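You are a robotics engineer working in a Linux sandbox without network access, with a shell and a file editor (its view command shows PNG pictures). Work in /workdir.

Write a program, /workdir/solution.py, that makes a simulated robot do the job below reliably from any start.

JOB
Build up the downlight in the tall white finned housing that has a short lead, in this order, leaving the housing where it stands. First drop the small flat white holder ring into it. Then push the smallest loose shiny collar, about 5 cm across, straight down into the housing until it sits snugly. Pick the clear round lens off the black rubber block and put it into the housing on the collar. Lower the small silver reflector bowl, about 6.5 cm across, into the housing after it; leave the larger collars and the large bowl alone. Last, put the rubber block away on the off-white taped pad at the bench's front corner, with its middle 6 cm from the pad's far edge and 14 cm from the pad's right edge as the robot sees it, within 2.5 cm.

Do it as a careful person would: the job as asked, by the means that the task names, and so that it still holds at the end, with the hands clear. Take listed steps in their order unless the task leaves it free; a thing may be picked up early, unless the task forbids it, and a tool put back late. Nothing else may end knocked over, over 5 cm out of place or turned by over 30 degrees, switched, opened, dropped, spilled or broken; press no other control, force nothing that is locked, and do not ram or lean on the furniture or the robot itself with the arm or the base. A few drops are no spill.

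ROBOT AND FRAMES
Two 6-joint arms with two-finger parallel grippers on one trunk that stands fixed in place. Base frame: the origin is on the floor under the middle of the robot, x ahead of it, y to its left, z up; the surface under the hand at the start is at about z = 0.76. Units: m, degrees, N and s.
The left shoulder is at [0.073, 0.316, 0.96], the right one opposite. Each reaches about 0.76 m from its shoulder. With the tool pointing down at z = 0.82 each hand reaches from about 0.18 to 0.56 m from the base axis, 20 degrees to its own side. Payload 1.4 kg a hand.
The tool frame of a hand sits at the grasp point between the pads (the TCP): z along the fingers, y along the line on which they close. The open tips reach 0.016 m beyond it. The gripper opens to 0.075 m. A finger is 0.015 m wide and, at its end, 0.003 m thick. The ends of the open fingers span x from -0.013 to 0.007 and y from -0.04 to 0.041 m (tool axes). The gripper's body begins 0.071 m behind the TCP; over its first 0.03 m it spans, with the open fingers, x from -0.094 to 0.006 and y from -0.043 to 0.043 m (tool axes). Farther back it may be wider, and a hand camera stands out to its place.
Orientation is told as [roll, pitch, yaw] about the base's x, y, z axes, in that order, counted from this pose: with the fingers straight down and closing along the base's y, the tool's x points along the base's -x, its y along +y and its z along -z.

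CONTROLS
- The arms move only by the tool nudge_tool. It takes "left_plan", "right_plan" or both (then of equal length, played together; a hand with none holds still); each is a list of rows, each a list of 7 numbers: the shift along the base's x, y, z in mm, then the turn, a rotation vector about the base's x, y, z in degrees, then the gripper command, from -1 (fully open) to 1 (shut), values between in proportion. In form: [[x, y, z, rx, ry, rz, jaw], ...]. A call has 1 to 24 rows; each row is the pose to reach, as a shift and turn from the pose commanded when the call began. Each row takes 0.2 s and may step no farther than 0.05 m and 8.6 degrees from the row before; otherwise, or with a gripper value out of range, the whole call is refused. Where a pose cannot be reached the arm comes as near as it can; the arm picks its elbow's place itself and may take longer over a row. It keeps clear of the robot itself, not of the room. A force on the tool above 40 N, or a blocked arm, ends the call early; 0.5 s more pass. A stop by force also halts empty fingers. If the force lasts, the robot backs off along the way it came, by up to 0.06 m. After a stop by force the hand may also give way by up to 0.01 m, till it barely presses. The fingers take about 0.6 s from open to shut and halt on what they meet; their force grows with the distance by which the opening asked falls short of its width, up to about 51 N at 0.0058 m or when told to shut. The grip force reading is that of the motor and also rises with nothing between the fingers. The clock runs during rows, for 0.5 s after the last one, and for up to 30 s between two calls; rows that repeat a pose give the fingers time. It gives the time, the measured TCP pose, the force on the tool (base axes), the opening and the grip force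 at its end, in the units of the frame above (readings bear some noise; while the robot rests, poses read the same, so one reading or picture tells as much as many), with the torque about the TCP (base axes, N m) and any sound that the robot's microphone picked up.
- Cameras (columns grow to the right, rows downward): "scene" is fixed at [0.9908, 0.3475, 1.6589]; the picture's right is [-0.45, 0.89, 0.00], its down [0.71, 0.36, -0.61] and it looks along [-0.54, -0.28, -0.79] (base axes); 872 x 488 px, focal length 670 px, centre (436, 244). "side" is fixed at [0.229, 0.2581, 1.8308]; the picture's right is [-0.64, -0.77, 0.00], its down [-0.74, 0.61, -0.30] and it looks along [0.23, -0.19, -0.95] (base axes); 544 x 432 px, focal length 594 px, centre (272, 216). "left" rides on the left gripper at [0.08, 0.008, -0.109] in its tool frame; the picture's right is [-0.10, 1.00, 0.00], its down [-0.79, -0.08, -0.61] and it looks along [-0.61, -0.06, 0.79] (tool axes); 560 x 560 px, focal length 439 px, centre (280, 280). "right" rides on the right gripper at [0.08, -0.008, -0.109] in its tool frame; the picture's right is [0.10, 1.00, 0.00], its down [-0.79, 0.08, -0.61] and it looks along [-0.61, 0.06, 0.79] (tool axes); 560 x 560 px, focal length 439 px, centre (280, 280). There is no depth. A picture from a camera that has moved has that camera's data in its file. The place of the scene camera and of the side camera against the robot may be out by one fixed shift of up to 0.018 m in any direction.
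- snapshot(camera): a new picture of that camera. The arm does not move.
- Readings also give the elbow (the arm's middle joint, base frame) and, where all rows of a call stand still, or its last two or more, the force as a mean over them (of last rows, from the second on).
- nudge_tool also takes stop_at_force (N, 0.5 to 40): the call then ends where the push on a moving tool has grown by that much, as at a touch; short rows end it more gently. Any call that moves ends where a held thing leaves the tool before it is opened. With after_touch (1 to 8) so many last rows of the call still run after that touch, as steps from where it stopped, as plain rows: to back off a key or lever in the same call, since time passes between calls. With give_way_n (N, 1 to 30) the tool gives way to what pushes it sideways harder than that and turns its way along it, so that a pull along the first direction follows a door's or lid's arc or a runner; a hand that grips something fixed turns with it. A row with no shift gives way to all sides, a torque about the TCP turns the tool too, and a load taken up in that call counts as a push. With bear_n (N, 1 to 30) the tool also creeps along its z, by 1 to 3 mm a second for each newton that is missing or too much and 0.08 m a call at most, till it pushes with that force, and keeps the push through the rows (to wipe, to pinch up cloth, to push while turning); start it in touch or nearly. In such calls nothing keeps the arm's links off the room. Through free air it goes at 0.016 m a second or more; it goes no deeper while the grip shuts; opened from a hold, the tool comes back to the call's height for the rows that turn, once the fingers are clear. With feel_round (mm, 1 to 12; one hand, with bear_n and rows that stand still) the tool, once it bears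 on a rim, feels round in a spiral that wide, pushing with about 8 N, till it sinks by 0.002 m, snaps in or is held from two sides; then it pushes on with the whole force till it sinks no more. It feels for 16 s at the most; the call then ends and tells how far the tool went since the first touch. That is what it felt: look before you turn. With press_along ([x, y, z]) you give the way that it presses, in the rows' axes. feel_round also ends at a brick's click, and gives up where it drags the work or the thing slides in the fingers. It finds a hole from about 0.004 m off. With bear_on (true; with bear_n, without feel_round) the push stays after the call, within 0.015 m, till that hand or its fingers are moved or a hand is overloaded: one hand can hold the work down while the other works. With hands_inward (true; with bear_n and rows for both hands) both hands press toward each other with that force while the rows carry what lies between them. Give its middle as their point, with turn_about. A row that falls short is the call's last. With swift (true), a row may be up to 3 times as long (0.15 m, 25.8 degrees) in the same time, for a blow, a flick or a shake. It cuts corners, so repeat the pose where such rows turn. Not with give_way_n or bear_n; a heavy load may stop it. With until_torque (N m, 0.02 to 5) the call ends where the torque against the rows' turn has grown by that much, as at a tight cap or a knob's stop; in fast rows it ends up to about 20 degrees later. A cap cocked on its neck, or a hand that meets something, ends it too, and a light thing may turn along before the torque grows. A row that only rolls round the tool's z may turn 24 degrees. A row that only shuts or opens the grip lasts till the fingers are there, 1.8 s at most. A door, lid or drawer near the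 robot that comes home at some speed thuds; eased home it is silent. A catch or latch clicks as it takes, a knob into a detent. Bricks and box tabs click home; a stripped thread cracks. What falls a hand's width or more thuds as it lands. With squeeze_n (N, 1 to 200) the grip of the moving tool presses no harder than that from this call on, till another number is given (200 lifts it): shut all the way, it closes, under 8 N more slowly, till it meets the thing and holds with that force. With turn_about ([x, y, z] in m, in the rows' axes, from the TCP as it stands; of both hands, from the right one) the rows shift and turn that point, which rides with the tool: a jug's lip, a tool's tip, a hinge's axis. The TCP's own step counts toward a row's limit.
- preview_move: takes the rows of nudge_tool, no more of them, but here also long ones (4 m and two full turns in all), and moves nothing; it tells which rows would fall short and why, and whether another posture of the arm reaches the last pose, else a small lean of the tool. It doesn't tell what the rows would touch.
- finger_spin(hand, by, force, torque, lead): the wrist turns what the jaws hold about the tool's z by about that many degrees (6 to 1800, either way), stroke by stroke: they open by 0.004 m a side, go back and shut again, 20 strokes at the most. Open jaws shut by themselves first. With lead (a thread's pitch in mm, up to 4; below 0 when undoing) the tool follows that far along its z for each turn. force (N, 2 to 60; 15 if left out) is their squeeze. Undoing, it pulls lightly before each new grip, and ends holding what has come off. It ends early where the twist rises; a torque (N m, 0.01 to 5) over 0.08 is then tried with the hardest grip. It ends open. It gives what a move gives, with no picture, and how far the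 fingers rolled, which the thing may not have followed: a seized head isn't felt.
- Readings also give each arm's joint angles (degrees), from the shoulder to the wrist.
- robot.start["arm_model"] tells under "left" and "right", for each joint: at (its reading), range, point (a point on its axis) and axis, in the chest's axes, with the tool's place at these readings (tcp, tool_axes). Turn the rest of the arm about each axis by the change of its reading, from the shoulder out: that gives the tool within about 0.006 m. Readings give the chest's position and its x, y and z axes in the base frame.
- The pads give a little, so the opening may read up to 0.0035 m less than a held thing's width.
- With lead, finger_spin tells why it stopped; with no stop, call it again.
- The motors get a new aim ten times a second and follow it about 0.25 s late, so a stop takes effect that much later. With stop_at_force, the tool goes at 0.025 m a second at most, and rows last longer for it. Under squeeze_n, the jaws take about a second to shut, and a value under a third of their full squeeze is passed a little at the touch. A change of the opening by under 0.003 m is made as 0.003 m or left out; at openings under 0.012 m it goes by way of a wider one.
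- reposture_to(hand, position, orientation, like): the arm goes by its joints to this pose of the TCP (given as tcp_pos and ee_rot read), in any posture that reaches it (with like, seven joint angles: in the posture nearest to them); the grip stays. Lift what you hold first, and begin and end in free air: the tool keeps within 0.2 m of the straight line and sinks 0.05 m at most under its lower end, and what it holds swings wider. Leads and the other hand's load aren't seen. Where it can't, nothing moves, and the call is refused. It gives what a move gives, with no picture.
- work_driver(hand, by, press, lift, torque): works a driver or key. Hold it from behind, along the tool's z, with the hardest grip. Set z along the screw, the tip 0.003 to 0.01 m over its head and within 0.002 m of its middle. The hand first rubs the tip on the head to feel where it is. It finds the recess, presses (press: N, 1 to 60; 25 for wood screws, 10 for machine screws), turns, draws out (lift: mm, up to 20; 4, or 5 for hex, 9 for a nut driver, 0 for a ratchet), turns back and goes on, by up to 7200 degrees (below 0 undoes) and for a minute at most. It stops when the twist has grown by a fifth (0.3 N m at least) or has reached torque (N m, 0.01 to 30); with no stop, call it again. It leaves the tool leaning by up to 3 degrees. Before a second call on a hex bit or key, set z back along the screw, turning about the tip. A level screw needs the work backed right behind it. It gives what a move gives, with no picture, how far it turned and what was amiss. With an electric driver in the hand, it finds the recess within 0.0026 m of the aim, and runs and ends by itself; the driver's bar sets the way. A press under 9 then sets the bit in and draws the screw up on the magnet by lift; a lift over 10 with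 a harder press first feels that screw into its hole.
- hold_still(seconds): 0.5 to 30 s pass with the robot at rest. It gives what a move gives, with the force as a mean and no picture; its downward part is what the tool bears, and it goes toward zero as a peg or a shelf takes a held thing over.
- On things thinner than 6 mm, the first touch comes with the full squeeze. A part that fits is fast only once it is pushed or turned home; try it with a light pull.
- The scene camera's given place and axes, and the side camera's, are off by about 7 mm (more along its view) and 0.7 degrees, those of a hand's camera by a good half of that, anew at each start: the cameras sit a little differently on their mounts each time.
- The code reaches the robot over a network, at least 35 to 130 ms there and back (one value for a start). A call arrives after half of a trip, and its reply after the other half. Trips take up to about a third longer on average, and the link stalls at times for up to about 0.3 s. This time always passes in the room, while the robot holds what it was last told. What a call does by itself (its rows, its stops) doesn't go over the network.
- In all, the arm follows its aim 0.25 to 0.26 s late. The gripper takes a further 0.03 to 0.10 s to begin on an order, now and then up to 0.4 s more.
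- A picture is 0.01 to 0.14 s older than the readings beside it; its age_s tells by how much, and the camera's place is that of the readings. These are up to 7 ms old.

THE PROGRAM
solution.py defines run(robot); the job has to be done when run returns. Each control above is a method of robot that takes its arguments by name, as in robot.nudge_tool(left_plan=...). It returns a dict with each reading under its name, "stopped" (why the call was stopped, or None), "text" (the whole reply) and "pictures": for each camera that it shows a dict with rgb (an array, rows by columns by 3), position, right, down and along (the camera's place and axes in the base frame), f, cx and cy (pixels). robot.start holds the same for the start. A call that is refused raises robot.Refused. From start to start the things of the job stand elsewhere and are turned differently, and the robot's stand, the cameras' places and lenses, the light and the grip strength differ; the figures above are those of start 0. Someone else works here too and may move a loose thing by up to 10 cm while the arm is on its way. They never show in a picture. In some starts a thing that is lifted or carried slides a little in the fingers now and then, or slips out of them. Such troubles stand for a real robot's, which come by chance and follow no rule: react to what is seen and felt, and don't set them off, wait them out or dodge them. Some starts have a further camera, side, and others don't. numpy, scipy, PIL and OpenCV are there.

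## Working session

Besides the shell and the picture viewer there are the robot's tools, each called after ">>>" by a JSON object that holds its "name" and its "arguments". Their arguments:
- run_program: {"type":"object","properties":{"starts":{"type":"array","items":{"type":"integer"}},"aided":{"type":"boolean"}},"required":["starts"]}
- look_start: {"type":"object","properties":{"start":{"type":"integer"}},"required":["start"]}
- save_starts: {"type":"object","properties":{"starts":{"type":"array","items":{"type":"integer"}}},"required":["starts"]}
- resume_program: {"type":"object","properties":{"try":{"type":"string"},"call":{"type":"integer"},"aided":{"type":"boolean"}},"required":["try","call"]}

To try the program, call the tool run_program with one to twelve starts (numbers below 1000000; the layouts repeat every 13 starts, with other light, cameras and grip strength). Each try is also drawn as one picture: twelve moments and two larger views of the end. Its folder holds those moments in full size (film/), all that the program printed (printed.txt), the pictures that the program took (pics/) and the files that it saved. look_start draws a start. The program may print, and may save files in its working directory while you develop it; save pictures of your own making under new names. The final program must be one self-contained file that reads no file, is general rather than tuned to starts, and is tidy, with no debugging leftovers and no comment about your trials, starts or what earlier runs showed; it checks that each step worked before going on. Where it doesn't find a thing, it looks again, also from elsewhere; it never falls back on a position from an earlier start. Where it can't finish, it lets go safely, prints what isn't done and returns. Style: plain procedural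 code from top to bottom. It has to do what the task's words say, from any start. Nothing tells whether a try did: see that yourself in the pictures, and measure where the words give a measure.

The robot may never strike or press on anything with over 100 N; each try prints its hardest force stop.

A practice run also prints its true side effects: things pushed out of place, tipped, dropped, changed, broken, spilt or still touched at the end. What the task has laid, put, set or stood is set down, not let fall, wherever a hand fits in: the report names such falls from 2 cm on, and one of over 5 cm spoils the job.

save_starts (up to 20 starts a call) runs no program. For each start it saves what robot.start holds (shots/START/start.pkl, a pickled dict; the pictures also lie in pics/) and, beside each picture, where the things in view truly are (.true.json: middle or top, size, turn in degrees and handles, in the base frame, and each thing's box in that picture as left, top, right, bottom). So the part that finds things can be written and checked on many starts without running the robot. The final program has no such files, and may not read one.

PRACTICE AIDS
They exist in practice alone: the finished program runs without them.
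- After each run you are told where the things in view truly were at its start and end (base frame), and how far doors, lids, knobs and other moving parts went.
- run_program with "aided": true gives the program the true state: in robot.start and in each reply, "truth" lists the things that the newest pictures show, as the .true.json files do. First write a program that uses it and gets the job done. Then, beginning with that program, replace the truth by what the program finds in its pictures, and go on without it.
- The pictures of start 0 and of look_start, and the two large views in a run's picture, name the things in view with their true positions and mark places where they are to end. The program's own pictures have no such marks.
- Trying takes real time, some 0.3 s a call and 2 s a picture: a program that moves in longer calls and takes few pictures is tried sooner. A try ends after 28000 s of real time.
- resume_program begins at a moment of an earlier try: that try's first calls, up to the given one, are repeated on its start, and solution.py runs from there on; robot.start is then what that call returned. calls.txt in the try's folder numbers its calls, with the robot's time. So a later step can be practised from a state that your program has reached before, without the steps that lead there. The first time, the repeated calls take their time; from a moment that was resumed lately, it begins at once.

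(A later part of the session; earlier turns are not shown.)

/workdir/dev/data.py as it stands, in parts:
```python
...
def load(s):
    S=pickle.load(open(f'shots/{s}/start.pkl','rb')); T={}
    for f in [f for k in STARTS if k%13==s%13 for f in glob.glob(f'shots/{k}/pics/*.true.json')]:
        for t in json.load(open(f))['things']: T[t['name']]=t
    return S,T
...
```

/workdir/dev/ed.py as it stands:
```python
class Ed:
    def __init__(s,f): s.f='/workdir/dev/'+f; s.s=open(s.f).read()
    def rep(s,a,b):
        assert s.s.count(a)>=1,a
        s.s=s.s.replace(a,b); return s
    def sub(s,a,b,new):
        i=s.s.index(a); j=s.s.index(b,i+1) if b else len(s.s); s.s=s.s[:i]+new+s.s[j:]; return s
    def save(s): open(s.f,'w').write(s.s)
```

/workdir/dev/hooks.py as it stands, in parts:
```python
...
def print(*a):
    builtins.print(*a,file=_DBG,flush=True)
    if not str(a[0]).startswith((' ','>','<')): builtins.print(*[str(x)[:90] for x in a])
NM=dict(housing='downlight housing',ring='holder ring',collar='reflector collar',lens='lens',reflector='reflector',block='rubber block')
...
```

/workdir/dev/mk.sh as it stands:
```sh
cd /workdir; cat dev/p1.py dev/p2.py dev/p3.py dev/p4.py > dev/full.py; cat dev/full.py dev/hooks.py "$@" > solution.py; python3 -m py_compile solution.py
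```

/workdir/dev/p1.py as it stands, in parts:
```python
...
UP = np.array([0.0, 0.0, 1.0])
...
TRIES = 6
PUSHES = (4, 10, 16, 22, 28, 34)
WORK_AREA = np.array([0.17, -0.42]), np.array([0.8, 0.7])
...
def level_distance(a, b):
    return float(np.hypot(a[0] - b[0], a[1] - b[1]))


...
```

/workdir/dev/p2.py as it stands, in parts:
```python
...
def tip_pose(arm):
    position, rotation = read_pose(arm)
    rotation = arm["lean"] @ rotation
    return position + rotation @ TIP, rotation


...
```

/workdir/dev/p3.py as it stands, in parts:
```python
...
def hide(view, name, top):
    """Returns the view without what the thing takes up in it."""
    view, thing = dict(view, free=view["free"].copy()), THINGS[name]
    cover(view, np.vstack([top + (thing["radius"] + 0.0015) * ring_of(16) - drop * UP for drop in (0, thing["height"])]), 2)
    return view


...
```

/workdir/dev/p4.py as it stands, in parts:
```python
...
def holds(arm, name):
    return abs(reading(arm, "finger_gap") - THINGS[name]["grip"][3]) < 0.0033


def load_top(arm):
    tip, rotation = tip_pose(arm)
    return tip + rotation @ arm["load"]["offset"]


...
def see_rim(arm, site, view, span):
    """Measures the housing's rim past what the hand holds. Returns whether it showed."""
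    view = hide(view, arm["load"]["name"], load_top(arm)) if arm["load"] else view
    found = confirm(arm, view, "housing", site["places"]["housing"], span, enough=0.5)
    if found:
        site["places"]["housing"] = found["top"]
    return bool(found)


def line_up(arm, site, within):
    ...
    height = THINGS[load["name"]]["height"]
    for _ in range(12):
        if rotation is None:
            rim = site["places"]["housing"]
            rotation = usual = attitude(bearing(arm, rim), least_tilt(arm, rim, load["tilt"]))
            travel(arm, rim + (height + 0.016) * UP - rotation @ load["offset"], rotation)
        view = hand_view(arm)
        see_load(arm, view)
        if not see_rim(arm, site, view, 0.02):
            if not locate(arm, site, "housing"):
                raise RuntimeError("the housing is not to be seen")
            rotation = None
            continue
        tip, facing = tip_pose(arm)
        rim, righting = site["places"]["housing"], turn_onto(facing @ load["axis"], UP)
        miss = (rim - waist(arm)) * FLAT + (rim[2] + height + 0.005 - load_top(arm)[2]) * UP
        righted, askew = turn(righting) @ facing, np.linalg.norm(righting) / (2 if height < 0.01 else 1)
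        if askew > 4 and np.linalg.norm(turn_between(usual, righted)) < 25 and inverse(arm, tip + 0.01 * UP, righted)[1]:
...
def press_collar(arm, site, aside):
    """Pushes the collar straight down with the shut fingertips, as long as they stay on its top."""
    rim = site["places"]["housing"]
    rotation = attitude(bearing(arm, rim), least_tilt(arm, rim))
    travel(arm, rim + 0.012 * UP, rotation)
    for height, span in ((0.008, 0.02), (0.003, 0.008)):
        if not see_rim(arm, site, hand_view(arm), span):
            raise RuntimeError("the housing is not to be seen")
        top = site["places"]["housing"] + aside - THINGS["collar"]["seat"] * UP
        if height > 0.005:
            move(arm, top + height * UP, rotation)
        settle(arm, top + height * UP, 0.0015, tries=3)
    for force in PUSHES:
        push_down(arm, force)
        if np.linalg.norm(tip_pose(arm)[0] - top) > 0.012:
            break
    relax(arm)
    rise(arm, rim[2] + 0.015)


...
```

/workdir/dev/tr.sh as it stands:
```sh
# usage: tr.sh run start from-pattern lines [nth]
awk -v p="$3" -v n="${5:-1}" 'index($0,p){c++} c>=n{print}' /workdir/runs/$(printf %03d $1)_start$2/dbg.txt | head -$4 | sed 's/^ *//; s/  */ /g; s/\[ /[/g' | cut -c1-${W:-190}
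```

View /tmp/m.png

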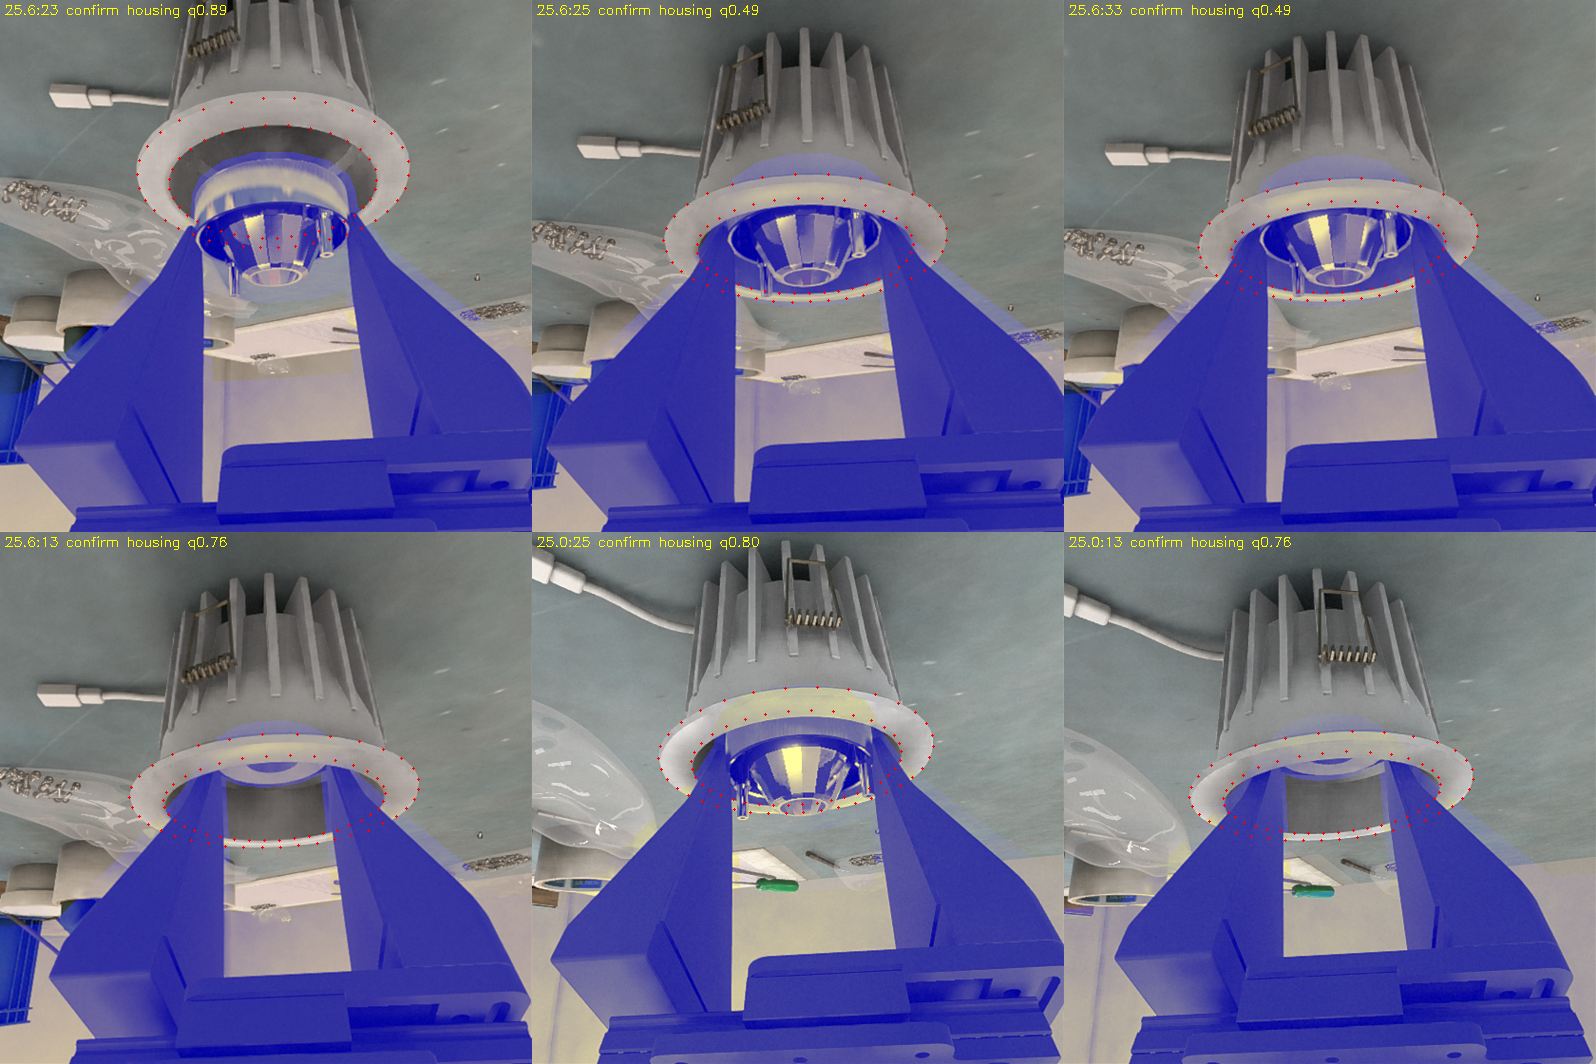

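```bash
cd /workdir; python3 - <<'E'
import sys; sys.path.insert(0,'dev')
from ed import Ed
e=Ed('p1.py'); e.rep('PUSHES = (4, 10, 16, 22, 28, 34)','PUSHES = (5, 11, 17)').save()
e=Ed('p4.py')
e.rep('''    """Measures the housing's rim past what the hand holds. Returns whether it showed."""
    view = hide(view, arm["load"]["name"], load_top(arm)) if arm["load"] else view
''','''    """Measures the housing's rim anew. Returns whether it showed."""
''')
e.rep("if not see_rim(arm, site, view, 0.02):\n            if not locate","if not see_rim(arm, site, hide(view, load[\"name\"], load_top(arm)), 0.02):\n            if not locate")
e.rep("if np.linalg.norm(tip_pose(arm)[0] - top) > 0.012:","if level_distance(tip_pose(arm)[0], top) > 0.009:")
e.save()
E
cat > dev/x3.py <<'E'

_see_rim=see_rim; _see_load=see_load
HALF=dict(ring=.0016,collar=.014,lens=.0015,reflector=.0088)
def see_rim(arm,site,view,span):
    ok=_see_rim(arm,site,view,span); load=arm['load']; T=_R.get('T',{})
    if ok and load and NM[load['name']] in T and NM['housing'] in T:
        top=site['places']['housing']+np.array(T[NM[load['name']]]['centre'])+HALF[load['name']]*UP-np.array(T[NM['housing']]['centre'])-.033*UP
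        tip,R=tip_pose(arm); new=R.T@(top-tip); load['n']=load.get('n',0)+1
        load['offset']+=(new-load['offset'])/min(load['n'],2)
    return ok
def see_load(arm,view,enough=.5):
    _see_load(arm,view,enough if enough==1 else .25)
E
sh dev/mk.sh dev/x3.py
```

```text
(no output)
```

>>> {"name": "run_program", "arguments": {"starts": [2,3,4,5,7], "aided": true}}

```text
start 2: the program ran to its end; ended at 402 s after 452 calls; force stops 0; side effects: none; picture: runs/026_start2/film.png
truly, at the start (base frame, m): holder ring middle [0.56, 0.179, 0.762], turned 91.0 degrees; downlight housing middle [0.489, 0.065, 0.794], turned -85.0 degrees; reflector collar middle [0.36, 0.04, 0.774], turned -90.0 degrees; first housing mouth top [0.489, 0.065, 0.775], turned -77.0 degrees; lens middle [0.34, 0.14, 0.785], turned -90.0 degrees; reflector middle [0.38, 0.24, 0.776], turned -90.0 degrees; rubber block middle [0.34, 0.14, 0.772], turned -90.0 degrees; taped work pad top [0.334, -0.182, 0.762], turned -90.0 degrees; right torque collar middle [0.325, -0.305, 0.971], turned to 60.0 degrees (shut 0.0, open 200.0); electric screwdriver middle [0.326, -0.305, 1.085], turned -60.0 degrees; right driver bit middle [0.324, -0.305, 0.917], turned to -0.0 degrees (shut 0.0, open 360.0); right start lever middle [0.338, -0.326, 1.057], turned to -0.0 degrees (shut 0.0, open 4.0); tissue paper middle [0.264, -0.215, 0.762], its own corners [[0.224, -0.196, 0.762], [0.245, -0.255, 0.762], [0.303, -0.233, 0.762], [0.282, -0.175, 0.762]], 100% lying open; tissue paper middle [0.31, 0.356, 0.762], its own corners [[0.301, 0.353, 0.764], [0.306, 0.347, 0.76], [0.319, 0.358, 0.76], [0.313, 0.365, 0.76]], 100% lying open; lead connector middle [0.403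, 0.077, 0.763], turned -115.0 degrees; downlight lead middle [0.439, 0.063, 0.764]
truly, at the end (base frame, m): holder ring middle [0.489, 0.066, 0.778], turned 90.0 degrees; downlight housing middle [0.489, 0.065, 0.794], turned -85.0 degrees; reflector collar middle [0.488, 0.067, 0.79], turned -70.0 degrees; first housing mouth top [0.489, 0.065, 0.775], turned -77.0 degrees; lens middle [0.49, 0.065, 0.805], turned -120.0 degrees; reflector middle [0.49, 0.064, 0.809], turned -111.0 degrees; rubber block middle [0.403, -0.192, 0.774], turned -145.0 degrees; taped work pad top [0.334, -0.182, 0.762], turned -90.0 degrees; electric screwdriver middle [0.326, -0.305, 1.085], turned -60.0 degrees; right start lever middle [0.338, -0.326, 1.057], turned to -0.0 degrees (shut 0.0, open 4.0); right torque collar middle [0.325, -0.305, 0.971], turned to 60.0 degrees (shut 0.0, open 200.0); right driver bit middle [0.324, -0.305, 0.917], turned to -0.0 degrees (shut 0.0, open 360.0); tissue paper middle [0.264, -0.215, 0.762], its own corners [[0.224, -0.196, 0.762], [0.245, -0.255, 0.762], [0.303, -0.233, 0.762], [0.282, -0.175, 0.762]], 100% lying open; tissue paper middle [0.31, 0.356, 0.762], its own corners [[0.301, 0.353, 0.764], [0.306, 0.347, 0.76], [0.319, 0.358, 0.76], [0.313, 0.365, 0.76]], 100% lying open; small downlight housing middle [0.491, -0.169, 0.783], turned -90.0 degrees; tape roll middle [0.449, -0.369, 0.786], turned -90.0 degrees
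truly, parts that move: right torque collar turns from 0 (shut) to 200 (open) degrees: 60 at the start, 60 to 60 on the way, 60 at the end; right driver bit turns from 0 (shut) to 360 (open) degrees: -0 at the start, -0 to -0 on the way, -0 at the end; right start lever turns from 0 (shut) to 4 (open) degrees: -0 at the start, -0 to -0 on the way, -0 at the end
ring: the ring sits badly in the fingers
collar: the collar sits badly in the fingers
collar: the collar sits badly in the fingers
lens: the lens sits badly in the fingers
lens: the lens sits badly in the fingers
block: the block sits badly in the fingers
block: the block sits badly in the fingers
while setting it back: stopped (left hand): the held thing left the tool; the commanded pose is now the measured 
done
calls 452 pics 125 real 453 s cpu 30

start 3: the program ran to its end; ended at 252 s after 284 calls; force stops 0; side effects: none; picture: runs/026_start3/film.png
truly, at the start (base frame, m): holder ring middle [0.587, 0.343, 0.762], turned 147.0 degrees; downlight housing middle [0.467, 0.103, 0.794], turned -89.0 degrees; reflector collar middle [0.36, 0.04, 0.774], turned -90.0 degrees; first housing mouth top [0.467, 0.103, 0.775], turned -81.0 degrees; lens middle [0.34, 0.14, 0.785], turned -90.0 degrees; reflector middle [0.38, 0.24, 0.776], turned -90.0 degrees; rubber block middle [0.34, 0.14, 0.772], turned -90.0 degrees; taped work pad top [0.334, -0.182, 0.762], turned -90.0 degrees; right driver bit middle [0.325, -0.305, 0.917], turned to -0.0 degrees (shut 0.0, open 360.0); tape roll middle [0.449, -0.368, 0.786], turned -90.0 degrees; right torque collar middle [0.325, -0.305, 0.971], turned to 60.0 degrees (shut 0.0, open 200.0); right start lever middle [0.338, -0.326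, 1.057], turned to -0.0 degrees (shut 0.0, open 4.0); LED test bulb middle [0.367, -0.501, 0.69], turned 0.0 degrees; electric screwdriver middle [0.326, -0.305, 1.085], turned -60.0 degrees; rail light plug middle [0.504, -0.511, 0.701], turned 180.0 degrees; tissue paper middle [0.264, -0.215, 0.762], its own corners [[0.224, -0.196, 0.762], [0.245, -0.255, 0.762], [0.303, -0.233, 0.762], [0.282, -0.175, 0.762]], 100% lying open
truly, at the end (base frame, m): downlight housing middle [0.467, 0.102, 0.794], turned -89.0 degrees; reflector collar middle [0.469, 0.102, 0.79], turned -79.0 degrees; first housing mouth top [0.467, 0.102, 0.775], turned -81.0 degrees; reflector middle [0.464, 0.1, 0.804], turned -93.0 degrees; rubber block middle [0.408, -0.198, 0.774], turned -149.0 degrees; taped work pad top [0.334, -0.182, 0.762], turned -90.0 degrees; right driver bit middle [0.325, -0.305, 0.917], turned to -0.0 degrees (shut 0.0, open 360.0); tape roll middle [0.449, -0.368, 0.786], turned -90.0 degrees; right torque collar middle [0.325, -0.305, 0.971], turned to 60.0 degrees (shut 0.0, open 200.0); right start lever middle [0.338, -0.326, 1.057], turned to -0.0 degrees (shut 0.0, open 4.0); LED test bulb middle [0.367, -0.501, 0.69], turned 0.0 degrees; electric screwdriver middle [0.326, -0.305, 1.085], turned -60.0 degrees; rail light plug middle [0.504, -0.511, 0.701], turned 180.0 degrees; tissue paper middle [0.264, -0.215, 0.762], its own corners [[0.224, -0.196, 0.762], [0.245, -0.255, 0.762], [0.303, -0.233, 0.762], [0.282, -0.175, 0.762]], 100% lying open; test lamp switch middle [0.56, -0.519, 0.703], turned to -11.0 degrees (shut -11.0, open 11.0); right direction switch middle [0.304, -0.318, 1.143], slid to -0.0 (shut 0.0, open 0.01)
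truly, parts that move: right driver bit turns from 0 (shut) to 360 (open) degrees: -0 at the start, -0 to -0 on the way, -0 at the end; right torque collar turns from 0 (shut) to 200 (open) degrees: 60 at the start, 60 to 60 on the way, 60 at the end; right start lever turns from 0 (shut) to 4 (open) degrees: -0 at the start, -0 to -0 on the way, -0 at the end; test lamp switch turns from -11 (shut) to 11 (open) degrees: -11 at the start, -11 to -11 on the way, -11 at the end; right direction switch slides from 0 (shut) to 10 (open) mm: -0 at the start, -0 to -0 on the way, -0 at the end
reflector: the reflector is no longer in the fingers
block: the block sits badly in the fingers
block: the block sits badly in the fingers
done
calls 284 pics 80 real 259 s cpu 20

start 4: the program ran to its end; ended at 337 s after 373 calls; force stops 0; side effects: none; picture: runs/026_start4/film.png
truly, at the start (base frame, m): holder ring middle [0.552, 0.354, 0.762], turned -3.0 degrees; downlight housing middle [0.626, 0.158, 0.794], turned -125.0 degrees; reflector collar middle [0.41, 0.04, 0.774], turned -90.0 degrees; first housing mouth top [0.626, 0.158, 0.775], turned -117.0 degrees; lens middle [0.39, 0.14, 0.785], turned -90.0 degrees; reflector middle [0.43, 0.24, 0.776], turned -90.0 degrees; rubber block middle [0.39, 0.14, 0.772], turned -90.0 degrees; taped work pad top [0.384, -0.182, 0.762], turned -90.0 degrees; right torque collar middle [0.375, -0.305, 0.971], turned to 60.0 degrees (shut 0.0, open 200.0); electric screwdriver middle [0.376, -0.305, 1.085], turned -60.0 degrees; right driver bit middle [0.374, -0.305, 0.917], turned to -0.0 degrees (shut 0.0, open 360.0); tissue paper middle [0.314, -0.215, 0.762], its own corners [[0.274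, -0.196, 0.762], [0.295, -0.255, 0.762], [0.353, -0.233, 0.762], [0.332, -0.175, 0.762]], 100% lying open; right start lever middle [0.388, -0.326, 1.057], turned to -0.0 degrees (shut 0.0, open 4.0); tissue paper middle [0.36, 0.356, 0.762], its own corners [[0.351, 0.353, 0.764], [0.356, 0.347, 0.76], [0.369, 0.358, 0.76], [0.363, 0.365, 0.76]], 100% lying open; large reflector collar middle [0.418, 0.702, 0.78], turned -22.0 degrees; small downlight housing middle [0.541, -0.169, 0.783], turned -90.0 degrees
truly, at the end (base frame, m): holder ring middle [0.625, 0.158, 0.778], turned -27.0 degrees; downlight housing middle [0.626, 0.158, 0.794], turned -127.0 degrees; reflector collar middle [0.625, 0.16, 0.79], turned -69.0 degrees; first housing mouth top [0.626, 0.158, 0.775], turned -119.0 degrees; lens middle [0.625, 0.158, 0.805], turned -108.0 degrees; reflector middle [0.625, 0.158, 0.812], turned -93.0 degrees; rubber block middle [0.458, -0.198, 0.774], turned -145.0 degrees; taped work pad top [0.384, -0.182, 0.762], turned -90.0 degrees; electric screwdriver middle [0.376, -0.305, 1.085], turned -60.0 degrees; right start lever middle [0.388, -0.326, 1.057], turned to -0.0 degrees (shut 0.0, open 4.0); right torque collar middle [0.375, -0.305, 0.971], turned to 60.0 degrees (shut 0.0, open 200.0); right driver bit middle [0.374, -0.305, 0.917], turned to -0.0 degrees (shut 0.0, open 360.0); tissue paper middle [0.36, 0.356, 0.762], its own corners [[0.351, 0.353, 0.764], [0.356, 0.347, 0.76], [0.369, 0.358, 0.76], [0.363, 0.365, 0.76]], 100% lying open; tissue paper middle [0.314, -0.215, 0.762], its own corners [[0.274, -0.196, 0.762], [0.295, -0.255, 0.762], [0.353, -0.233, 0.762], [0.332, -0.175, 0.762]], 100% lying open
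truly, parts that move: right torque collar turns from 0 (shut) to 200 (open) degrees: 60 at the start, 60 to 60 on the way, 60 at the end; right driver bit turns from 0 (shut) to 360 (open) degrees: -0 at the start, -0 to -0 on the way, -0 at the end; right start lever turns from 0 (shut) to 4 (open) degrees: -0 at the start, -0 to -0 on the way, -0 at the end
lens: the lens sits badly in the fingers
lens: the lens sits badly in the fingers
reflector: the reflector sits badly in the fingers
done
calls 373 pics 106 real 360 s cpu 22

start 5: the program ran to its end; ended at 348 s after 373 calls; force stops 0; side effects: none; picture: runs/026_start5/film.png
truly, at the start (base frame, m): holder ring middle [0.516, 0.435, 0.762], turned -82.0 degrees; downlight housing middle [0.598, 0.131, 0.794], turned -64.0 degrees; reflector collar middle [0.41, 0.09, 0.774], turned -90.0 degrees; first housing mouth top [0.598, 0.131, 0.775], turned -56.0 degrees; lens middle [0.39, 0.19, 0.785], turned -90.0 degrees; reflector middle [0.43, 0.29, 0.776], turned -90.0 degrees; rubber block middle [0.39, 0.19, 0.772], turned -90.0 degrees; taped work pad top [0.384, -0.132, 0.762], turned -90.0 degrees; right driver bit middle [0.375, -0.255, 0.917], turned to -0.0 degrees (shut 0.0, open 360.0); right torque collar middle [0.375, -0.255, 0.971], turned to 60.0 degrees (shut 0.0, open 200.0); tape roll middle [0.499, -0.318, 0.786], turned -90.0 degrees; LED test bulb middle [0.417, -0.451, 0.69], turned 0.0 degrees; right start lever middle [0.388, -0.276, 1.057], turned to -0.0 degrees (shut 0.0, open 4.0); rail light plug middle [0.554, -0.461, 0.701], turned 180.0 degrees; electric screwdriver middle [0.376, -0.255, 1.085], turned -60.0 degrees; tissue paper middle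 [0.314, -0.165, 0.762], its own corners [[0.274, -0.146, 0.762], [0.295, -0.205, 0.762], [0.353, -0.183, 0.762], [0.332, -0.125, 0.762]], 100% lying open
truly, at the end (base frame, m): downlight housing middle [0.598, 0.131, 0.794], turned -64.0 degrees; reflector collar middle [0.601, 0.132, 0.79], turned -75.0 degrees; first housing mouth top [0.598, 0.131, 0.775], turned -56.0 degrees; lens middle [0.596, 0.131, 0.805], turned -108.0 degrees; reflector middle [0.597, 0.131, 0.812], turned -108.0 degrees; rubber block middle [0.457, -0.155, 0.774], turned -139.0 degrees; taped work pad top [0.384, -0.132, 0.762], turned -90.0 degrees; right driver bit middle [0.375, -0.255, 0.917], turned to -0.0 degrees (shut 0.0, open 360.0); right torque collar middle [0.375, -0.255, 0.971], turned to 60.0 degrees (shut 0.0, open 200.0); tape roll middle [0.499, -0.318, 0.786], turned -90.0 degrees; LED test bulb middle [0.417, -0.451, 0.69], turned 0.0 degrees; right start lever middle [0.388, -0.276, 1.057], turned to -0.0 degrees (shut 0.0, open 4.0); rail light plug middle [0.554, -0.461, 0.701], turned 180.0 degrees; electric screwdriver middle [0.376, -0.255, 1.085], turned -60.0 degrees; tissue paper middle [0.314, -0.165, 0.762], its own corners [[0.274, -0.146, 0.762], [0.295, -0.205, 0.762], [0.353, -0.183, 0.762], [0.332, -0.125, 0.762]], 100% lying open; test lamp switch middle [0.61, -0.469, 0.703], turned to -11.0 degrees (shut -11.0, open 11.0)
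truly, parts that move: right driver bit turns from 0 (shut) to 360 (open) degrees: -0 at the start, -0 to -0 on the way, -0 at the end; right torque collar turns from 0 (shut) to 200 (open) degrees: 60 at the start, 60 to 60 on the way, 60 at the end; right start lever turns from 0 (shut) to 4 (open) degrees: -0 at the start, -0 to -0 on the way, -0 at the end; test lamp switch turns from -11 (shut) to 11 (open) degrees: -11 at the start, -11 to -11 on the way, -11 at the end
collar: the collar sits badly in the fingers
collar: the collar sits badly in the fingers
lens: the lens sits badly in the fingers
reflector: the reflector sits badly in the fingers
done
calls 373 pics 106 real 354 s cpu 24

start 7: the program ran to its end; ended at 247 s after 290 calls; force stops 0; side effects: none; picture: runs/026_start7/film.png
truly, at the start (base frame, m): holder ring middle [0.6, 0.202, 0.762], turned -92.0 degrees; downlight housing middle [0.597, 0.033, 0.794], turned 115.0 degrees; reflector collar middle [0.41, -0.01, 0.774], turned -90.0 degrees; first housing mouth top [0.597, 0.033, 0.775], turned 123.0 degrees; lens middle [0.39, 0.09, 0.785], turned -90.0 degrees; reflector middle [0.43, 0.19, 0.776], turned -90.0 degrees; rubber block middle [0.39, 0.09, 0.772], turned -90.0 degrees; taped work pad top [0.384, -0.232, 0.762], turned -90.0 degrees; right torque collar middle [0.375, -0.355, 0.971], turned to 60.0 degrees (shut 0.0, open 200.0); electric screwdriver middle [0.376, -0.355, 1.085], turned -60.0 degrees; right driver bit middle [0.375, -0.355, 0.917], turned to -0.0 degrees (shut 0.0, open 360.0); tissue paper middle [0.36, 0.306, 0.762], its own corners [[0.351, 0.303, 0.764], [0.356, 0.297, 0.76], [0.369, 0.309, 0.76], [0.363, 0.315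, 0.76]], 100% lying open; right start lever middle [0.388, -0.376, 1.057], turned to -0.0 degrees (shut 0.0, open 4.0); tissue paper middle [0.314, -0.265, 0.762], its own corners [[0.274, -0.246, 0.762], [0.295, -0.305, 0.762], [0.353, -0.283, 0.762], [0.332, -0.225, 0.762]], 100% lying open; small downlight housing middle [0.541, -0.219, 0.783], turned -90.0 degrees
truly, at the end (base frame, m): holder ring middle [0.596, 0.031, 0.778], turned -87.0 degrees; downlight housing middle [0.596, 0.033, 0.794], turned 115.0 degrees; reflector collar middle [0.596, 0.033, 0.79], turned -75.0 degrees; first housing mouth top [0.596, 0.033, 0.775], turned 123.0 degrees; lens middle [0.596, 0.032, 0.805], turned -113.0 degrees; reflector middle [0.597, 0.033, 0.812], turned -99.0 degrees; rubber block middle [0.457, -0.245, 0.774], turned -83.0 degrees; taped work pad top [0.384, -0.232, 0.762], turned -90.0 degrees; electric screwdriver middle [0.376, -0.355, 1.085], turned -60.0 degrees; right torque collar middle [0.375, -0.355, 0.971], turned to 60.0 degrees (shut 0.0, open 200.0); right start lever middle [0.388, -0.376, 1.057], turned to -0.0 degrees (shut 0.0, open 4.0); right driver bit middle [0.375, -0.355, 0.917], turned to -0.0 degrees (shut 0.0, open 360.0); tissue paper middle [0.314, -0.265, 0.762], its own corners [[0.274, -0.246, 0.762], [0.295, -0.305, 0.762], [0.353, -0.283, 0.762], [0.332, -0.225, 0.762]], 100% lying open; tissue paper middle [0.36, 0.306, 0.762], its own corners [[0.351, 0.303, 0.764], [0.356, 0.297, 0.76], [0.369, 0.309, 0.76], [0.363, 0.315, 0.76]], 100% lying open
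truly, parts that move: right torque collar turns from 0 (shut) to 200 (open) degrees: 60 at the start, 60 to 60 on the way, 60 at the end; right driver bit turns from 0 (shut) to 360 (open) degrees: -0 at the start, -0 to -0 on the way, -0 at the end; right start lever turns from 0 (shut) to 4 (open) degrees: -0 at the start, -0 to -0 on the way, -0 at the end; first housing right screw turns from 1800 (shut) to 0 (open) degrees: -0 at the start, -0 to -0 on the way, -0 at the end
lens: the lens sits badly in the fingers
done
calls 290 pics 91 real 254 s cpu 21
```

View /workdir/runs/026_start3/film.png

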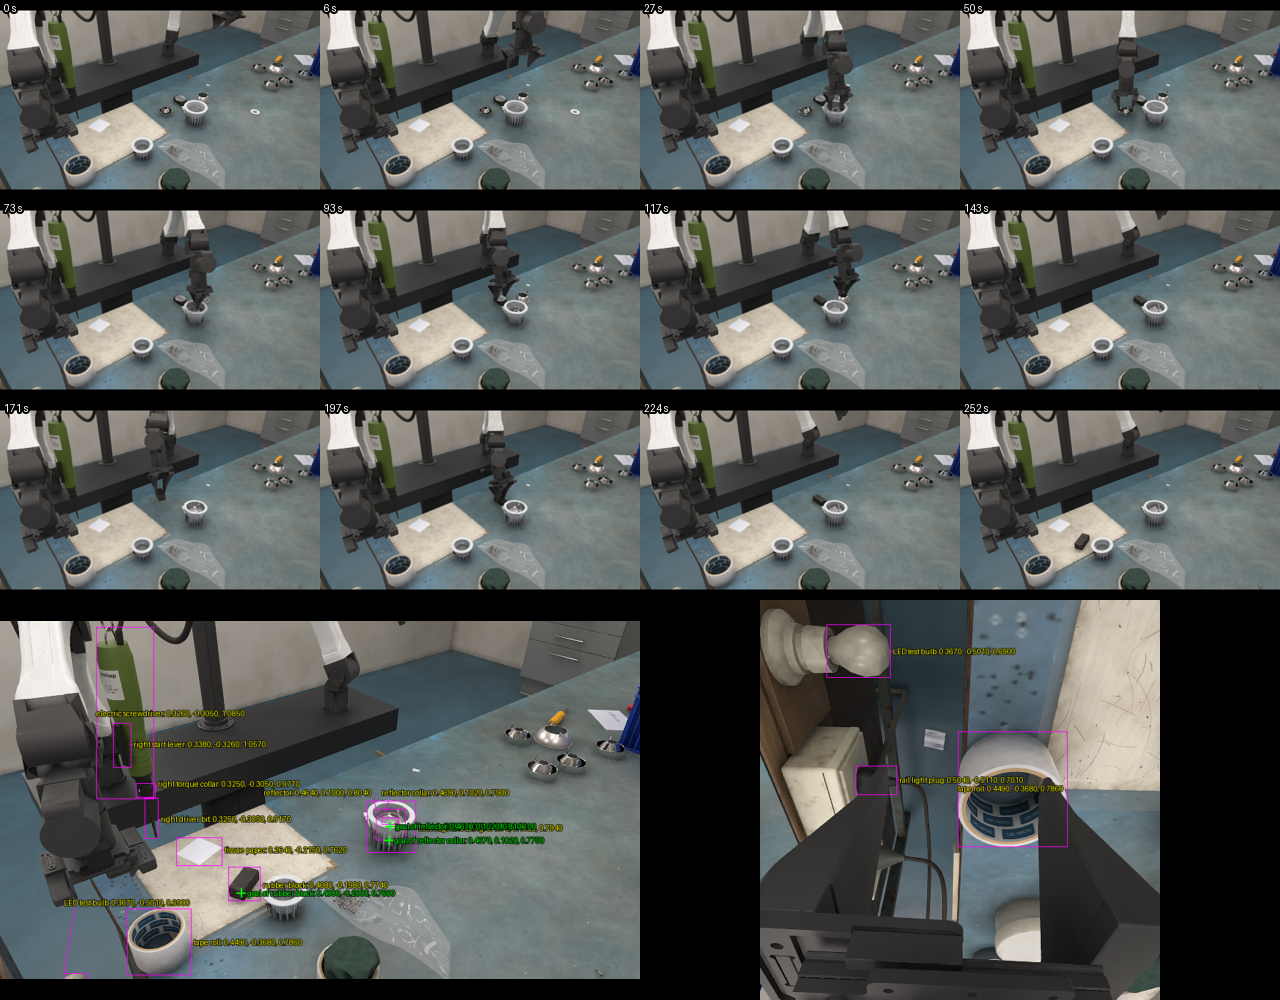

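```bash
cd /workdir; sh dev/tr.sh 26 3 "put_in ['reflector'" 48 | cut -c1-150; echo; grep -n "ref-H" runs/025_start6/dbg.txt | tail -42 | head -30 | sed 's/  */ /g' | cut -c1-150
```

```text
> put_in ['reflector'] t=123.8 call=144
> line_up [0.001] t=123.8 call=144
. 145 move<rise tip [379.7 235.1 877.6] F [0.9 0.4 -2.1] gap 33.9/0 H [467 103 794] t0 ref-H [-86 136] bot 853 t1
. 146 move<travel tip [419.6 167.5 876.2] F [-6.8 3.8 -1.7] gap 33.9/0 H [467 103 794] t0 ref-H [-45 70] bot 852 t1
. 147 move<travel tip [459.9 99.4 874.1] F [-7.7 5.2 -1.1] gap 33.9/0 H [467 103 794] t0 ref-H [-3 4] bot 850 t1
. 148 move<travel tip [460. 102.3 862.6] F [1.4 0.6 2.2] gap 33.9/0 H [467 103 794] t0 ref-H [-4 6] bot 838 t1
[44] see_load reflector [466.5 99. 866.3] d [0. 0. 0.] tilt [-1.7 -2.3] q 0.82 err [3.5 -10. 3.3]
[45] confirm housing [463.8 96.3 833.8] d [-3.2 -1.2 6.8] tilt [-1.8 -0.6] q 0.69 err [-3.2 -6.7 6.8]
. 150 move<line_up tip [462.2 97.6 853.8] F [-0.7 0.3 2. ] gap 33.9/0 H [467 103 794] t0 ref-H [-2 0] bot 829 t1
[46] see_load reflector [461.6 98.8 861.5] d [0. 0. 0.] tilt [-1.6 -1.8] q 0.71 err [-3.4 -4.2 7.5]
[47] confirm housing [463.1 98.1 833.9] d [-0.1 0.4 0.4] tilt [-0. 0.2] q 0.73 err [-3.9 -4.9 6.9]
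. 152 trim<line_up tip [463.2 98.9 852.3] F [-0.1 0. 2.2] gap 33.9/0 H [467 103 794] t0 ref-H [-1 1] bot 827 t1
[48] see_load reflector [462.4 99.8 860.1] d [0. 0. 0.] tilt [-1.6 -2.3] q 0.69 err [-3.6 -4.2 8.1]
[49] confirm housing [463.6 98.5 834.5] d [0.4 0.4 0.5] tilt [-0. -0.1] q 0.75 err [-3.4 -4.5 7.5]
> sink_close [] t=129.3 call=153
. 154 trim<sink_close tip [463.4 99. 846.3] F [-4.1 2.4 1.5] gap 40.5/0 H [467 102 794] t0 ref-H [-3 -2] bot 775 t18
. 155 trim<settle tip [462.9 99.4 839.6] F [-1.2 0.7 0.4] gap 40.5/0 H [467 102 794] t0 ref-H [-3 -2] bot 774 t18
> lower_till_borne [] t=131.1 call=155
. 156 move<lower_till_borne tip [463.1 98.2 820.8] F [0.1 0.2 1.5] gap 40.5/0 H [467 102 794] t0 ref-H [-3 -2] bot 774 t18
. 157 trim<lower_till_borne tip [464.7 101.5 813.4] F [-0.3 0.6 3. ] gap 40.5/0 H [467 102 794] t0 ref-H [-2 -2] bot 775 t16
. 158 trim<lower_till_borne tip [464.4 100.1 811.6] F [-3.2 1.6 4.6] gap 40.5/1 H [467 102 794] t0 ref-H [-2 -2] bot 780 t12
. 159 trim<lower_till_borne tip [465. 101. 811.1] F [-1.6 1.6 6.3] gap 40.5/1 H [467 102 794] t0 ref-H [-2 -2] bot 780 t12
. 160 lower_till_borne<g tip [465.1 101.3 812.2] F [0.3 0.8 0.5] gap 40.8/1 H [467 102 794] t0 ref-H [-2 -2] bot 780 t12
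< tip [465.1 101.3 812.2] gap 40.800000000000004 F [0.3 0.8 0.5] None
< raised put_in RuntimeError('the reflector is no longer in the fingers')
reflector: the reflector is no longer in the fingers
> let_go [] t=134.9 call=160
. 162 move<rise tip [467. 100.7 878.2] F [-1.5 0.4 -2.8] gap 40.5/0 H [467 102 794] t0 ref-H [-3 -2] bot 776 t15
. 163 gap>75.0 tip [466.9 100.2 878.4] F [0.1 -0.1 -0.6] gap 75.0/0 H [467 102 794] t0 ref-H [-3 -2] bot 776 t15
> look_inside ['reflector'] t=139.4 call=163
. 164 move<travel tip [489.6 97.9 897.1] F [-7. 3.1 -3.3] gap 75.0/0 H [467 102 794] t0 ref-H [-3 -2] bot 776 t15
. 165 move<travel tip [514.9 95.2 917.2] F [-7.2 2.1 -1.9] gap 75.0/0 H [467 102 794] t0 ref-H [-3 -2] bot 776 t15
[50] look_inside housing [468.8 98.5 837.3] d [5.2 -0. 2.8] tilt [0.7 1. ] q 0.91 err [1.8 -3.5 10.3]
[51] look_inside reflector [464.4 101.6 826.6] d [-4.2 3. -1.7] tilt [-1.4 -1.9] q 0.54 err [0.4 1.6 25.6]
< tip [514.9 95.2 917.2] gap 75.0 F [-7.2 2.1 -1.9] [-4.2 3. -0. ]
> put_block_away [] t=141.6 call=166
. 167 put_block_away<g tip [203.5 383.5 1072.8] F [1.2 -0.4 2.4] gap 75.0/0 H [467 102 794] t0 ref-H [-3 -2] bot 776 t15
[52] block_and_goal block [334.6 135.6 784. ] d [13.1 6.6 -0. ] tilt [-0. -0.] yaw -1 q 0.77 err [-5.4 -4.4 -0. ]
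[53] block_and_goal block [177.1 -60.4 784. ] d [-1.9 4.1 -0. ] tilt [0. -0.] yaw 88 q 0.36 err [-162.9 -200.4 -0. ]
[54] block_and_goal block [424.3 -375.7 784. ] d [14.3 -0.7 0. ] tilt [0. 0.] yaw -65 q 0.42 err [84.3 -515.7 0. ]
[55] block_and_goal block [413.2 167.6 784. ] d [-4.3 1.1 -0. ] tilt [0. -0.] yaw 5 q 0.44 err [73.2 27.6 -0. ]
[56] block_and_goal block [341.5 135.9 784. ] d [5. 0.9 0. ] tilt [-0. 0.] yaw 1 q 0.82 err [1.5 -4.1 0. ]
[57] block_and_goal block [776.8 -361.8 784. ] d [11.3 -18.3 0. ] tilt [0. -0.] yaw -55 q 0.38 err [436.8 -501.8 0. ]
[58] block_and_goal block [379. 672.6 784. ] d [0.5 2.1 0. ] tilt [0. 0.] yaw 13 q 0.30 err [39. 532.6 0. ]
[59] block_and_goal block [688.3 -392. 784. ] d [15.8 -3.5 0. ] tilt [-0. 0.] yaw -8 q 0.34 err [348.3 -532. 0. ]
block/goal [338.1 135.8 784. 405.3 -209.6 762. ]
> locate ['block'] t=143.3 call=169
. 172 move<travel tip [257.8 266.3 1002.9] F [0. -0.2 3.3] gap 75.0/0 H [467 102 794] t0 ref-H [-3 -2] bot 776 t15

609: . 454 trim<line_up tip [583.8 11.8 860.4] F [-2.3 1.7 -2.5] gap 33.3/0 H [593 12 794] t0 ref-H [-8 5] bot 833 t0
613: . 456 trim<sink_close tip [584.4 10.8 853.7] F [-2.2 1.3 1.1] gap 33.3/0 H [593 12 794] t0 ref-H [-7 6] bot 828 t0
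614: . 457 trim<settle tip [584.6 10.8 853.6] F [ 4.1 -1.8 2.6] gap 33.3/0 H [593 12 794] t0 ref-H [-6 6] bot 828 t0
615: . 458 trim<settle tip [584.8 11.2 853.3] F [-6.2 3.3 0.7] gap 33.3/0 H [593 12 794] t0 ref-H [-6 6] bot 828 t1
619: . 460 move<rise tip [585.7 12.3 874.8] F [-12.7 6.6 -2.6] gap 39.9/0 H [593 12 794] t0 ref-H [ 0 -2] bot 780 t15
620: . 461 move<travel tip [532.8 50.2 879.5] F [ 5.1 -3.6 0.3] gap 39.9/0 H [593 12 794] t0 ref-H [ 0 -3] bot 778 t13
621: . 462 move<travel tip [474.7 91.9 875.4] F [ 3.6 -2.7 -0.8] gap 39.9/0 H [593 12 794] t0 ref-H [ 0 -3] bot 778 t13
622: . 463 move<travel tip [417.1 132.5 875.2] F [ 5.5 -2.1 -0.8] gap 39.9/0 H [593 12 794] t0 ref-H [ 0 -3] bot 778 t13
623: . 464 move<travel tip [416. 132.3 805. ] F [1.1 0.1 2.2] gap 39.9/0 H [593 12 794] t0 ref-H [ 0 -3] bot 778 t13
625: . 465 move<lower_till_borne tip [415.9 132.9 791.1] F [ 0.4 -1.3 2.2] gap 39.9/0 H [593 12 794] t0 ref-H [ 0 -3] bot 778 t13
626: . 466 trim<lower_till_borne tip [414. 133.7 778.3] F [-2.5 0.9 2.3] gap 39.9/0 H [593 12 794] t0 ref-H [ 0 -3] bot 778 t13
627: . 467 trim<lower_till_borne tip [418.3 132.3 776.1] F [-1.6 -0.8 1. ] gap 39.9/0 H [593 12 794] t0 ref-H [ 0 -3] bot 778 t13
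628: . 468 trim<lower_till_borne tip [415.8 133.3 770. ] F [-0.7 -0.1 2.1] gap 39.9/0 H [593 12 794] t0 ref-H [ 0 -3] bot 778 t13
629: . 469 trim<lower_till_borne tip [416.8 133. 766. ] F [-2. -0.4 3.7] gap 39.9/0 H [593 12 794] t0 ref-H [ 0 -3] bot 778 t13
630: . 470 trim<lower_till_borne tip [416.7 132.9 765.5] F [-1.4 -0.3 8.4] gap 39.9/0 H [593 12 794] t0 ref-H [ 0 -3] bot 778 t13
631: . 471 lower_till_borne<g tip [416.9 132.9 766.4] F [ 1.8 -2.2 -1.4] gap 39.9/0 H [593 12 794] t0 ref-H [ 0 -3] bot 778 t13
635: . 472 gap>20.0 tip [416.7 132.6 766.2] F [-0.2 0.8 0. ] gap 18.9/0 H [593 12 794] t0 ref-H [ 0 -3] bot 778 t13
637: . 473 move<rise tip [419.3 133. 879.6] F [-0.5 0. -1.7] gap 18.9/0 H [593 12 794] t0 ref-H [ 0 -3] bot 778 t13
638: . 474 gap>75.0 tip [418.3 132. 879.1] F [-1. 0.2 -0.9] gap 74.5/0 H [593 12 794] t0 ref-H [ 0 -3] bot 778 t13
640: . 477 move<travel tip [447. 273.1 936.7] F [-3.3 -0.2 -2.9] gap 74.5/0 H [593 12 794] t0 ref-H [ 0 -3] bot 778 t13
641: . 478 move<travel tip [477.4 413.2 996.5] F [-9.9 -3.2 -5.7] gap 74.5/0 H [593 12 794] t0 ref-H [ 0 -3] bot 778 t13
642: . 482 move<travel tip [499. 291.3 988.5] F [ 1.8 -0.5 -0.5] gap 74.5/0 H [593 12 794] t0 ref-H [ 0 -3] bot 778 t13
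643: . 483 move<travel tip [518.3 173.6 993.1] F [-12.4 1.7 -4.8] gap 74.5/0 H [593 12 794] t0 ref-H [ 0 -3] bot 778 t13
644: . 487 move<travel tip [522.3 80.3 919. ] F [-6.1 3. -1. ] gap 74.5/0 H [593 12 794] t0 ref-H [ 0 -3] bot 778 t13
647: . 489 move<travel tip [ 450.6 24.5 1007.2] F [ 4.3 -2.6 3.4] gap 74.5/0 H [593 12 794] t0 ref-H [ 0 -3] bot 778 t13
648: . 493 move<travel tip [375.7 29.1 970.9] F [ 8.6 -6.7 3.8] gap 74.5/0 H [593 12 794] t0 ref-H [ 0 -3] bot 778 t13
649: . 494 move<travel tip [300.2 33.3 932.6] F [ 1.8 -0.8 0.2] gap 74.5/0 H [593 12 794] t0 ref-H [ 0 -3] bot 778 t13
652: . 496 move<travel tip [400.3 39.4 928.7] F [1.3 1.1 0.1] gap 74.5/0 H [593 12 794] t0 ref-H [ 0 -3] bot 778 t13
653: . 497 move<travel tip [497.1 49.2 922.1] F [-12.3 5.9 -3.8] gap 74.5/0 H [593 12 794] t0 ref-H [ 0 -3] bot 778 t13
655: . 499 move<travel tip [425.1 89.3 968.6] F [ 5.1 -3.4 3.1] gap 74.5/0 H [593 12 794] t0 ref-H [ 0 -3] bot 778 t13
```

```bash
cd /workdir; for d in runs/026_start* runs/025_start6 runs/021*; do echo $d; awk '/take \[.reflector/{on=1; printf "\n   take:"} /put_block_away/{on=0} on&&/^ +\. /{ if (match($0,/gap [0-9.]+\//)) {g=substr($0,RSTART+4,RLENGTH-5); if (g!=last && g+0>25 && g+0<42) printf " %s@%s", g, $2; last=g}}' $d/dbg.txt; echo; done; sh dev/tr.sh 26 3 "take ['reflector'" 16 | cut -c1-150
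```

```text
runs/026_start2

   take: 33.3@312
runs/026_start3

   take: 33.9@142 40.5@154 40.8@160 40.5@162
runs/026_start4

   take: 31.5@246 31.7@252 32.0@261 32.2@272 32.4@288
   take: 32.0@312 32.2@315 32.4@326
runs/026_start5

   take: 31.7@268 32.0@281
   take: 32.6@303
runs/026_start7

   take: 33.6@192
runs/025_start6

   take: 30.4@192 30.8@195 31.1@207 31.5@225 31.8@232
   take: 31.1@250 31.5@256 31.8@281
   take: 32.2@314 32.5@320
   take: 31.1@362 31.5@366 31.8@379 32.2@402 32.5@418 32.9@437 33.3@441 39.9@460
runs/021_start0

   take: 30.8@314 31.1@323
runs/021_start6

   take: 32.2@168 32.5@178
> take ['reflector', 23] t=108.0 call=133
. 134 gap>52.0 tip [351. 242.1 933.6] F [3.8 -1.4 0.9] gap 51.6/0 H [467 103 794] t0
. 135 move<travel tip [376.2 240.8 876.1] F [4.3 -1.8 0.9] gap 51.6/0 H [467 103 794] t0
. 136 move<travel tip [373.7 241.8 822.8] F [3.3 -1.6 1.2] gap 51.6/0 H [467 103 794] t0
[41] confirm reflector [378.3 240. 792. ] d [3.5 -1.1 4.6] tilt [1.9 0.9] q 0.95 err [-1.7 0. 7. ]
. 138 gap>20.0 tip [373.1 240.4 821.3] F [-1. 0.4 0.6] gap 21.6/0 H [467 103 794] t0
. 139 move<take tip [379.2 238.5 803.3] F [-3.7 0.5 1.6] gap 21.6/0 H [467 103 794] t0
[42] confirm reflector [378.7 236.6 791.7] d [-0.3 -1.9 -0.5] tilt [0.1 -0.2] q 0.98 err [-1.3 -3.4 6.7]
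. 141 move<take tip [378.1 236.2 784. ] F [-1.6 1.9 3.2] gap 21.6/0 H [467 103 794] t0
. 142 gap>40.0 tip [378. 236.3 783.4] F [0. 0.4 1.7] gap 33.9/0 H [467 103 794] t0
. 143 move<take tip [378.2 235.8 803.3] F [0. 0.5 -4.7] gap 33.9/0 H [467 103 794] t0 ref-H [-87 137] bot 779 t0
[43] see_load reflector [385.3 234.4 807. ] d [6.6 -1.6 -4.6] tilt [-1.4 -2.9] q 0.78 err [5.3 -5.6 3. ]
> put_in ['reflector'] t=123.8 call=144
> line_up [0.001] t=123.8 call=144
. 145 move<rise tip [379.7 235.1 877.6] F [0.9 0.4 -2.1] gap 33.9/0 H [467 103 794] t0 ref-H [-86 136] bot 853 t1
. 146 move<travel tip [419.6 167.5 876.2] F [-6.8 3.8 -1.7] gap 33.9/0 H [467 103 794] t0 ref-H [-45 70] bot 852 t1
```

```bash
cd /workdir; ls runs/026_start3/film | head -40; python3 - <<'E'
import json,glob
for f in glob.glob('/workdir/start0/pics/*.json')[:8]:
    j=json.load(open(f)); print(f,list(j.keys()))
f=glob.glob('/workdir/shots/0/pics/*scene*.true.json')[0]
j=json.load(open(f)); print(j.keys())
for t in j['things']:
    if any(k in t['name'] for k in ('reflector','mouth','lens','holder','housing')): print(t)
print({k:v for k,v in j.items() if k!='things'})
E
```

```text
00_0s.png
01_6s.png
02_27s.png
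03_50s.png
04_73s.png
05_93s.png
06_117s.png
07_143s.png
08_171s.png
09_197s.png
10_224s.png
11_252s.png
/workdir/start0/pics/000_left.json ['position', 'right', 'down', 'along', 'f', 'cx', 'cy', 'age_s']
/workdir/start0/pics/000_scene.json ['position', 'right', 'down', 'along', 'f', 'cx', 'cy', 'age_s']
/workdir/start0/pics/000_side.json ['position', 'right', 'down', 'along', 'f', 'cx', 'cy', 'age_s']
/workdir/start0/pics/000_right.json ['position', 'right', 'down', 'along', 'f', 'cx', 'cy', 'age_s']
dict_keys(['time_s', 'things'])
{'name': 'holder ring', 'centre': [0.568, 0.358, 0.762], 'size': [0.038, 0.036, 0.003], 'yaw': 149.0, 'tilt': 0, 'foot_top_z': [0.76, 0.763], 'box': [559, 413, 587, 441]}
{'name': 'downlight housing', 'centre': [0.655, 0.204, 0.794], 'size': [0.093, 0.093, 0.068], 'yaw': -23.0, 'tilt': 0, 'foot_top_z': [0.76, 0.828], 'box': [409, 379, 481, 458]}
{'name': 'reflector collar', 'centre': [0.46, 0.14, 0.774], 'size': [0.053, 0.053, 0.028], 'yaw': -90.0, 'tilt': 0, 'foot_top_z': [0.76, 0.788], 'box': [447, 287, 481, 321]}
{'name': 'first housing mouth', 'top': [0.655, 0.204, 0.775], 'size': [0.071, 0.071], 'yaw': -15.0}
{'name': 'lens', 'centre': [0.44, 0.24, 0.785], 'size': [0.045, 0.045, 0.003], 'yaw': -90.0, 'tilt': 0, 'foot_top_z': [0.784, 0.787], 'box': [516, 301, 545, 327]}
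{'name': 'reflector', 'centre': [0.48, 0.34, 0.776], 'size': [0.069, 0.066, 0.033], 'yaw': -90.0, 'tilt': 0, 'foot_top_z': [0.76, 0.793], 'box': [558, 347, 606, 392]}
{'time_s': 0.0}
```

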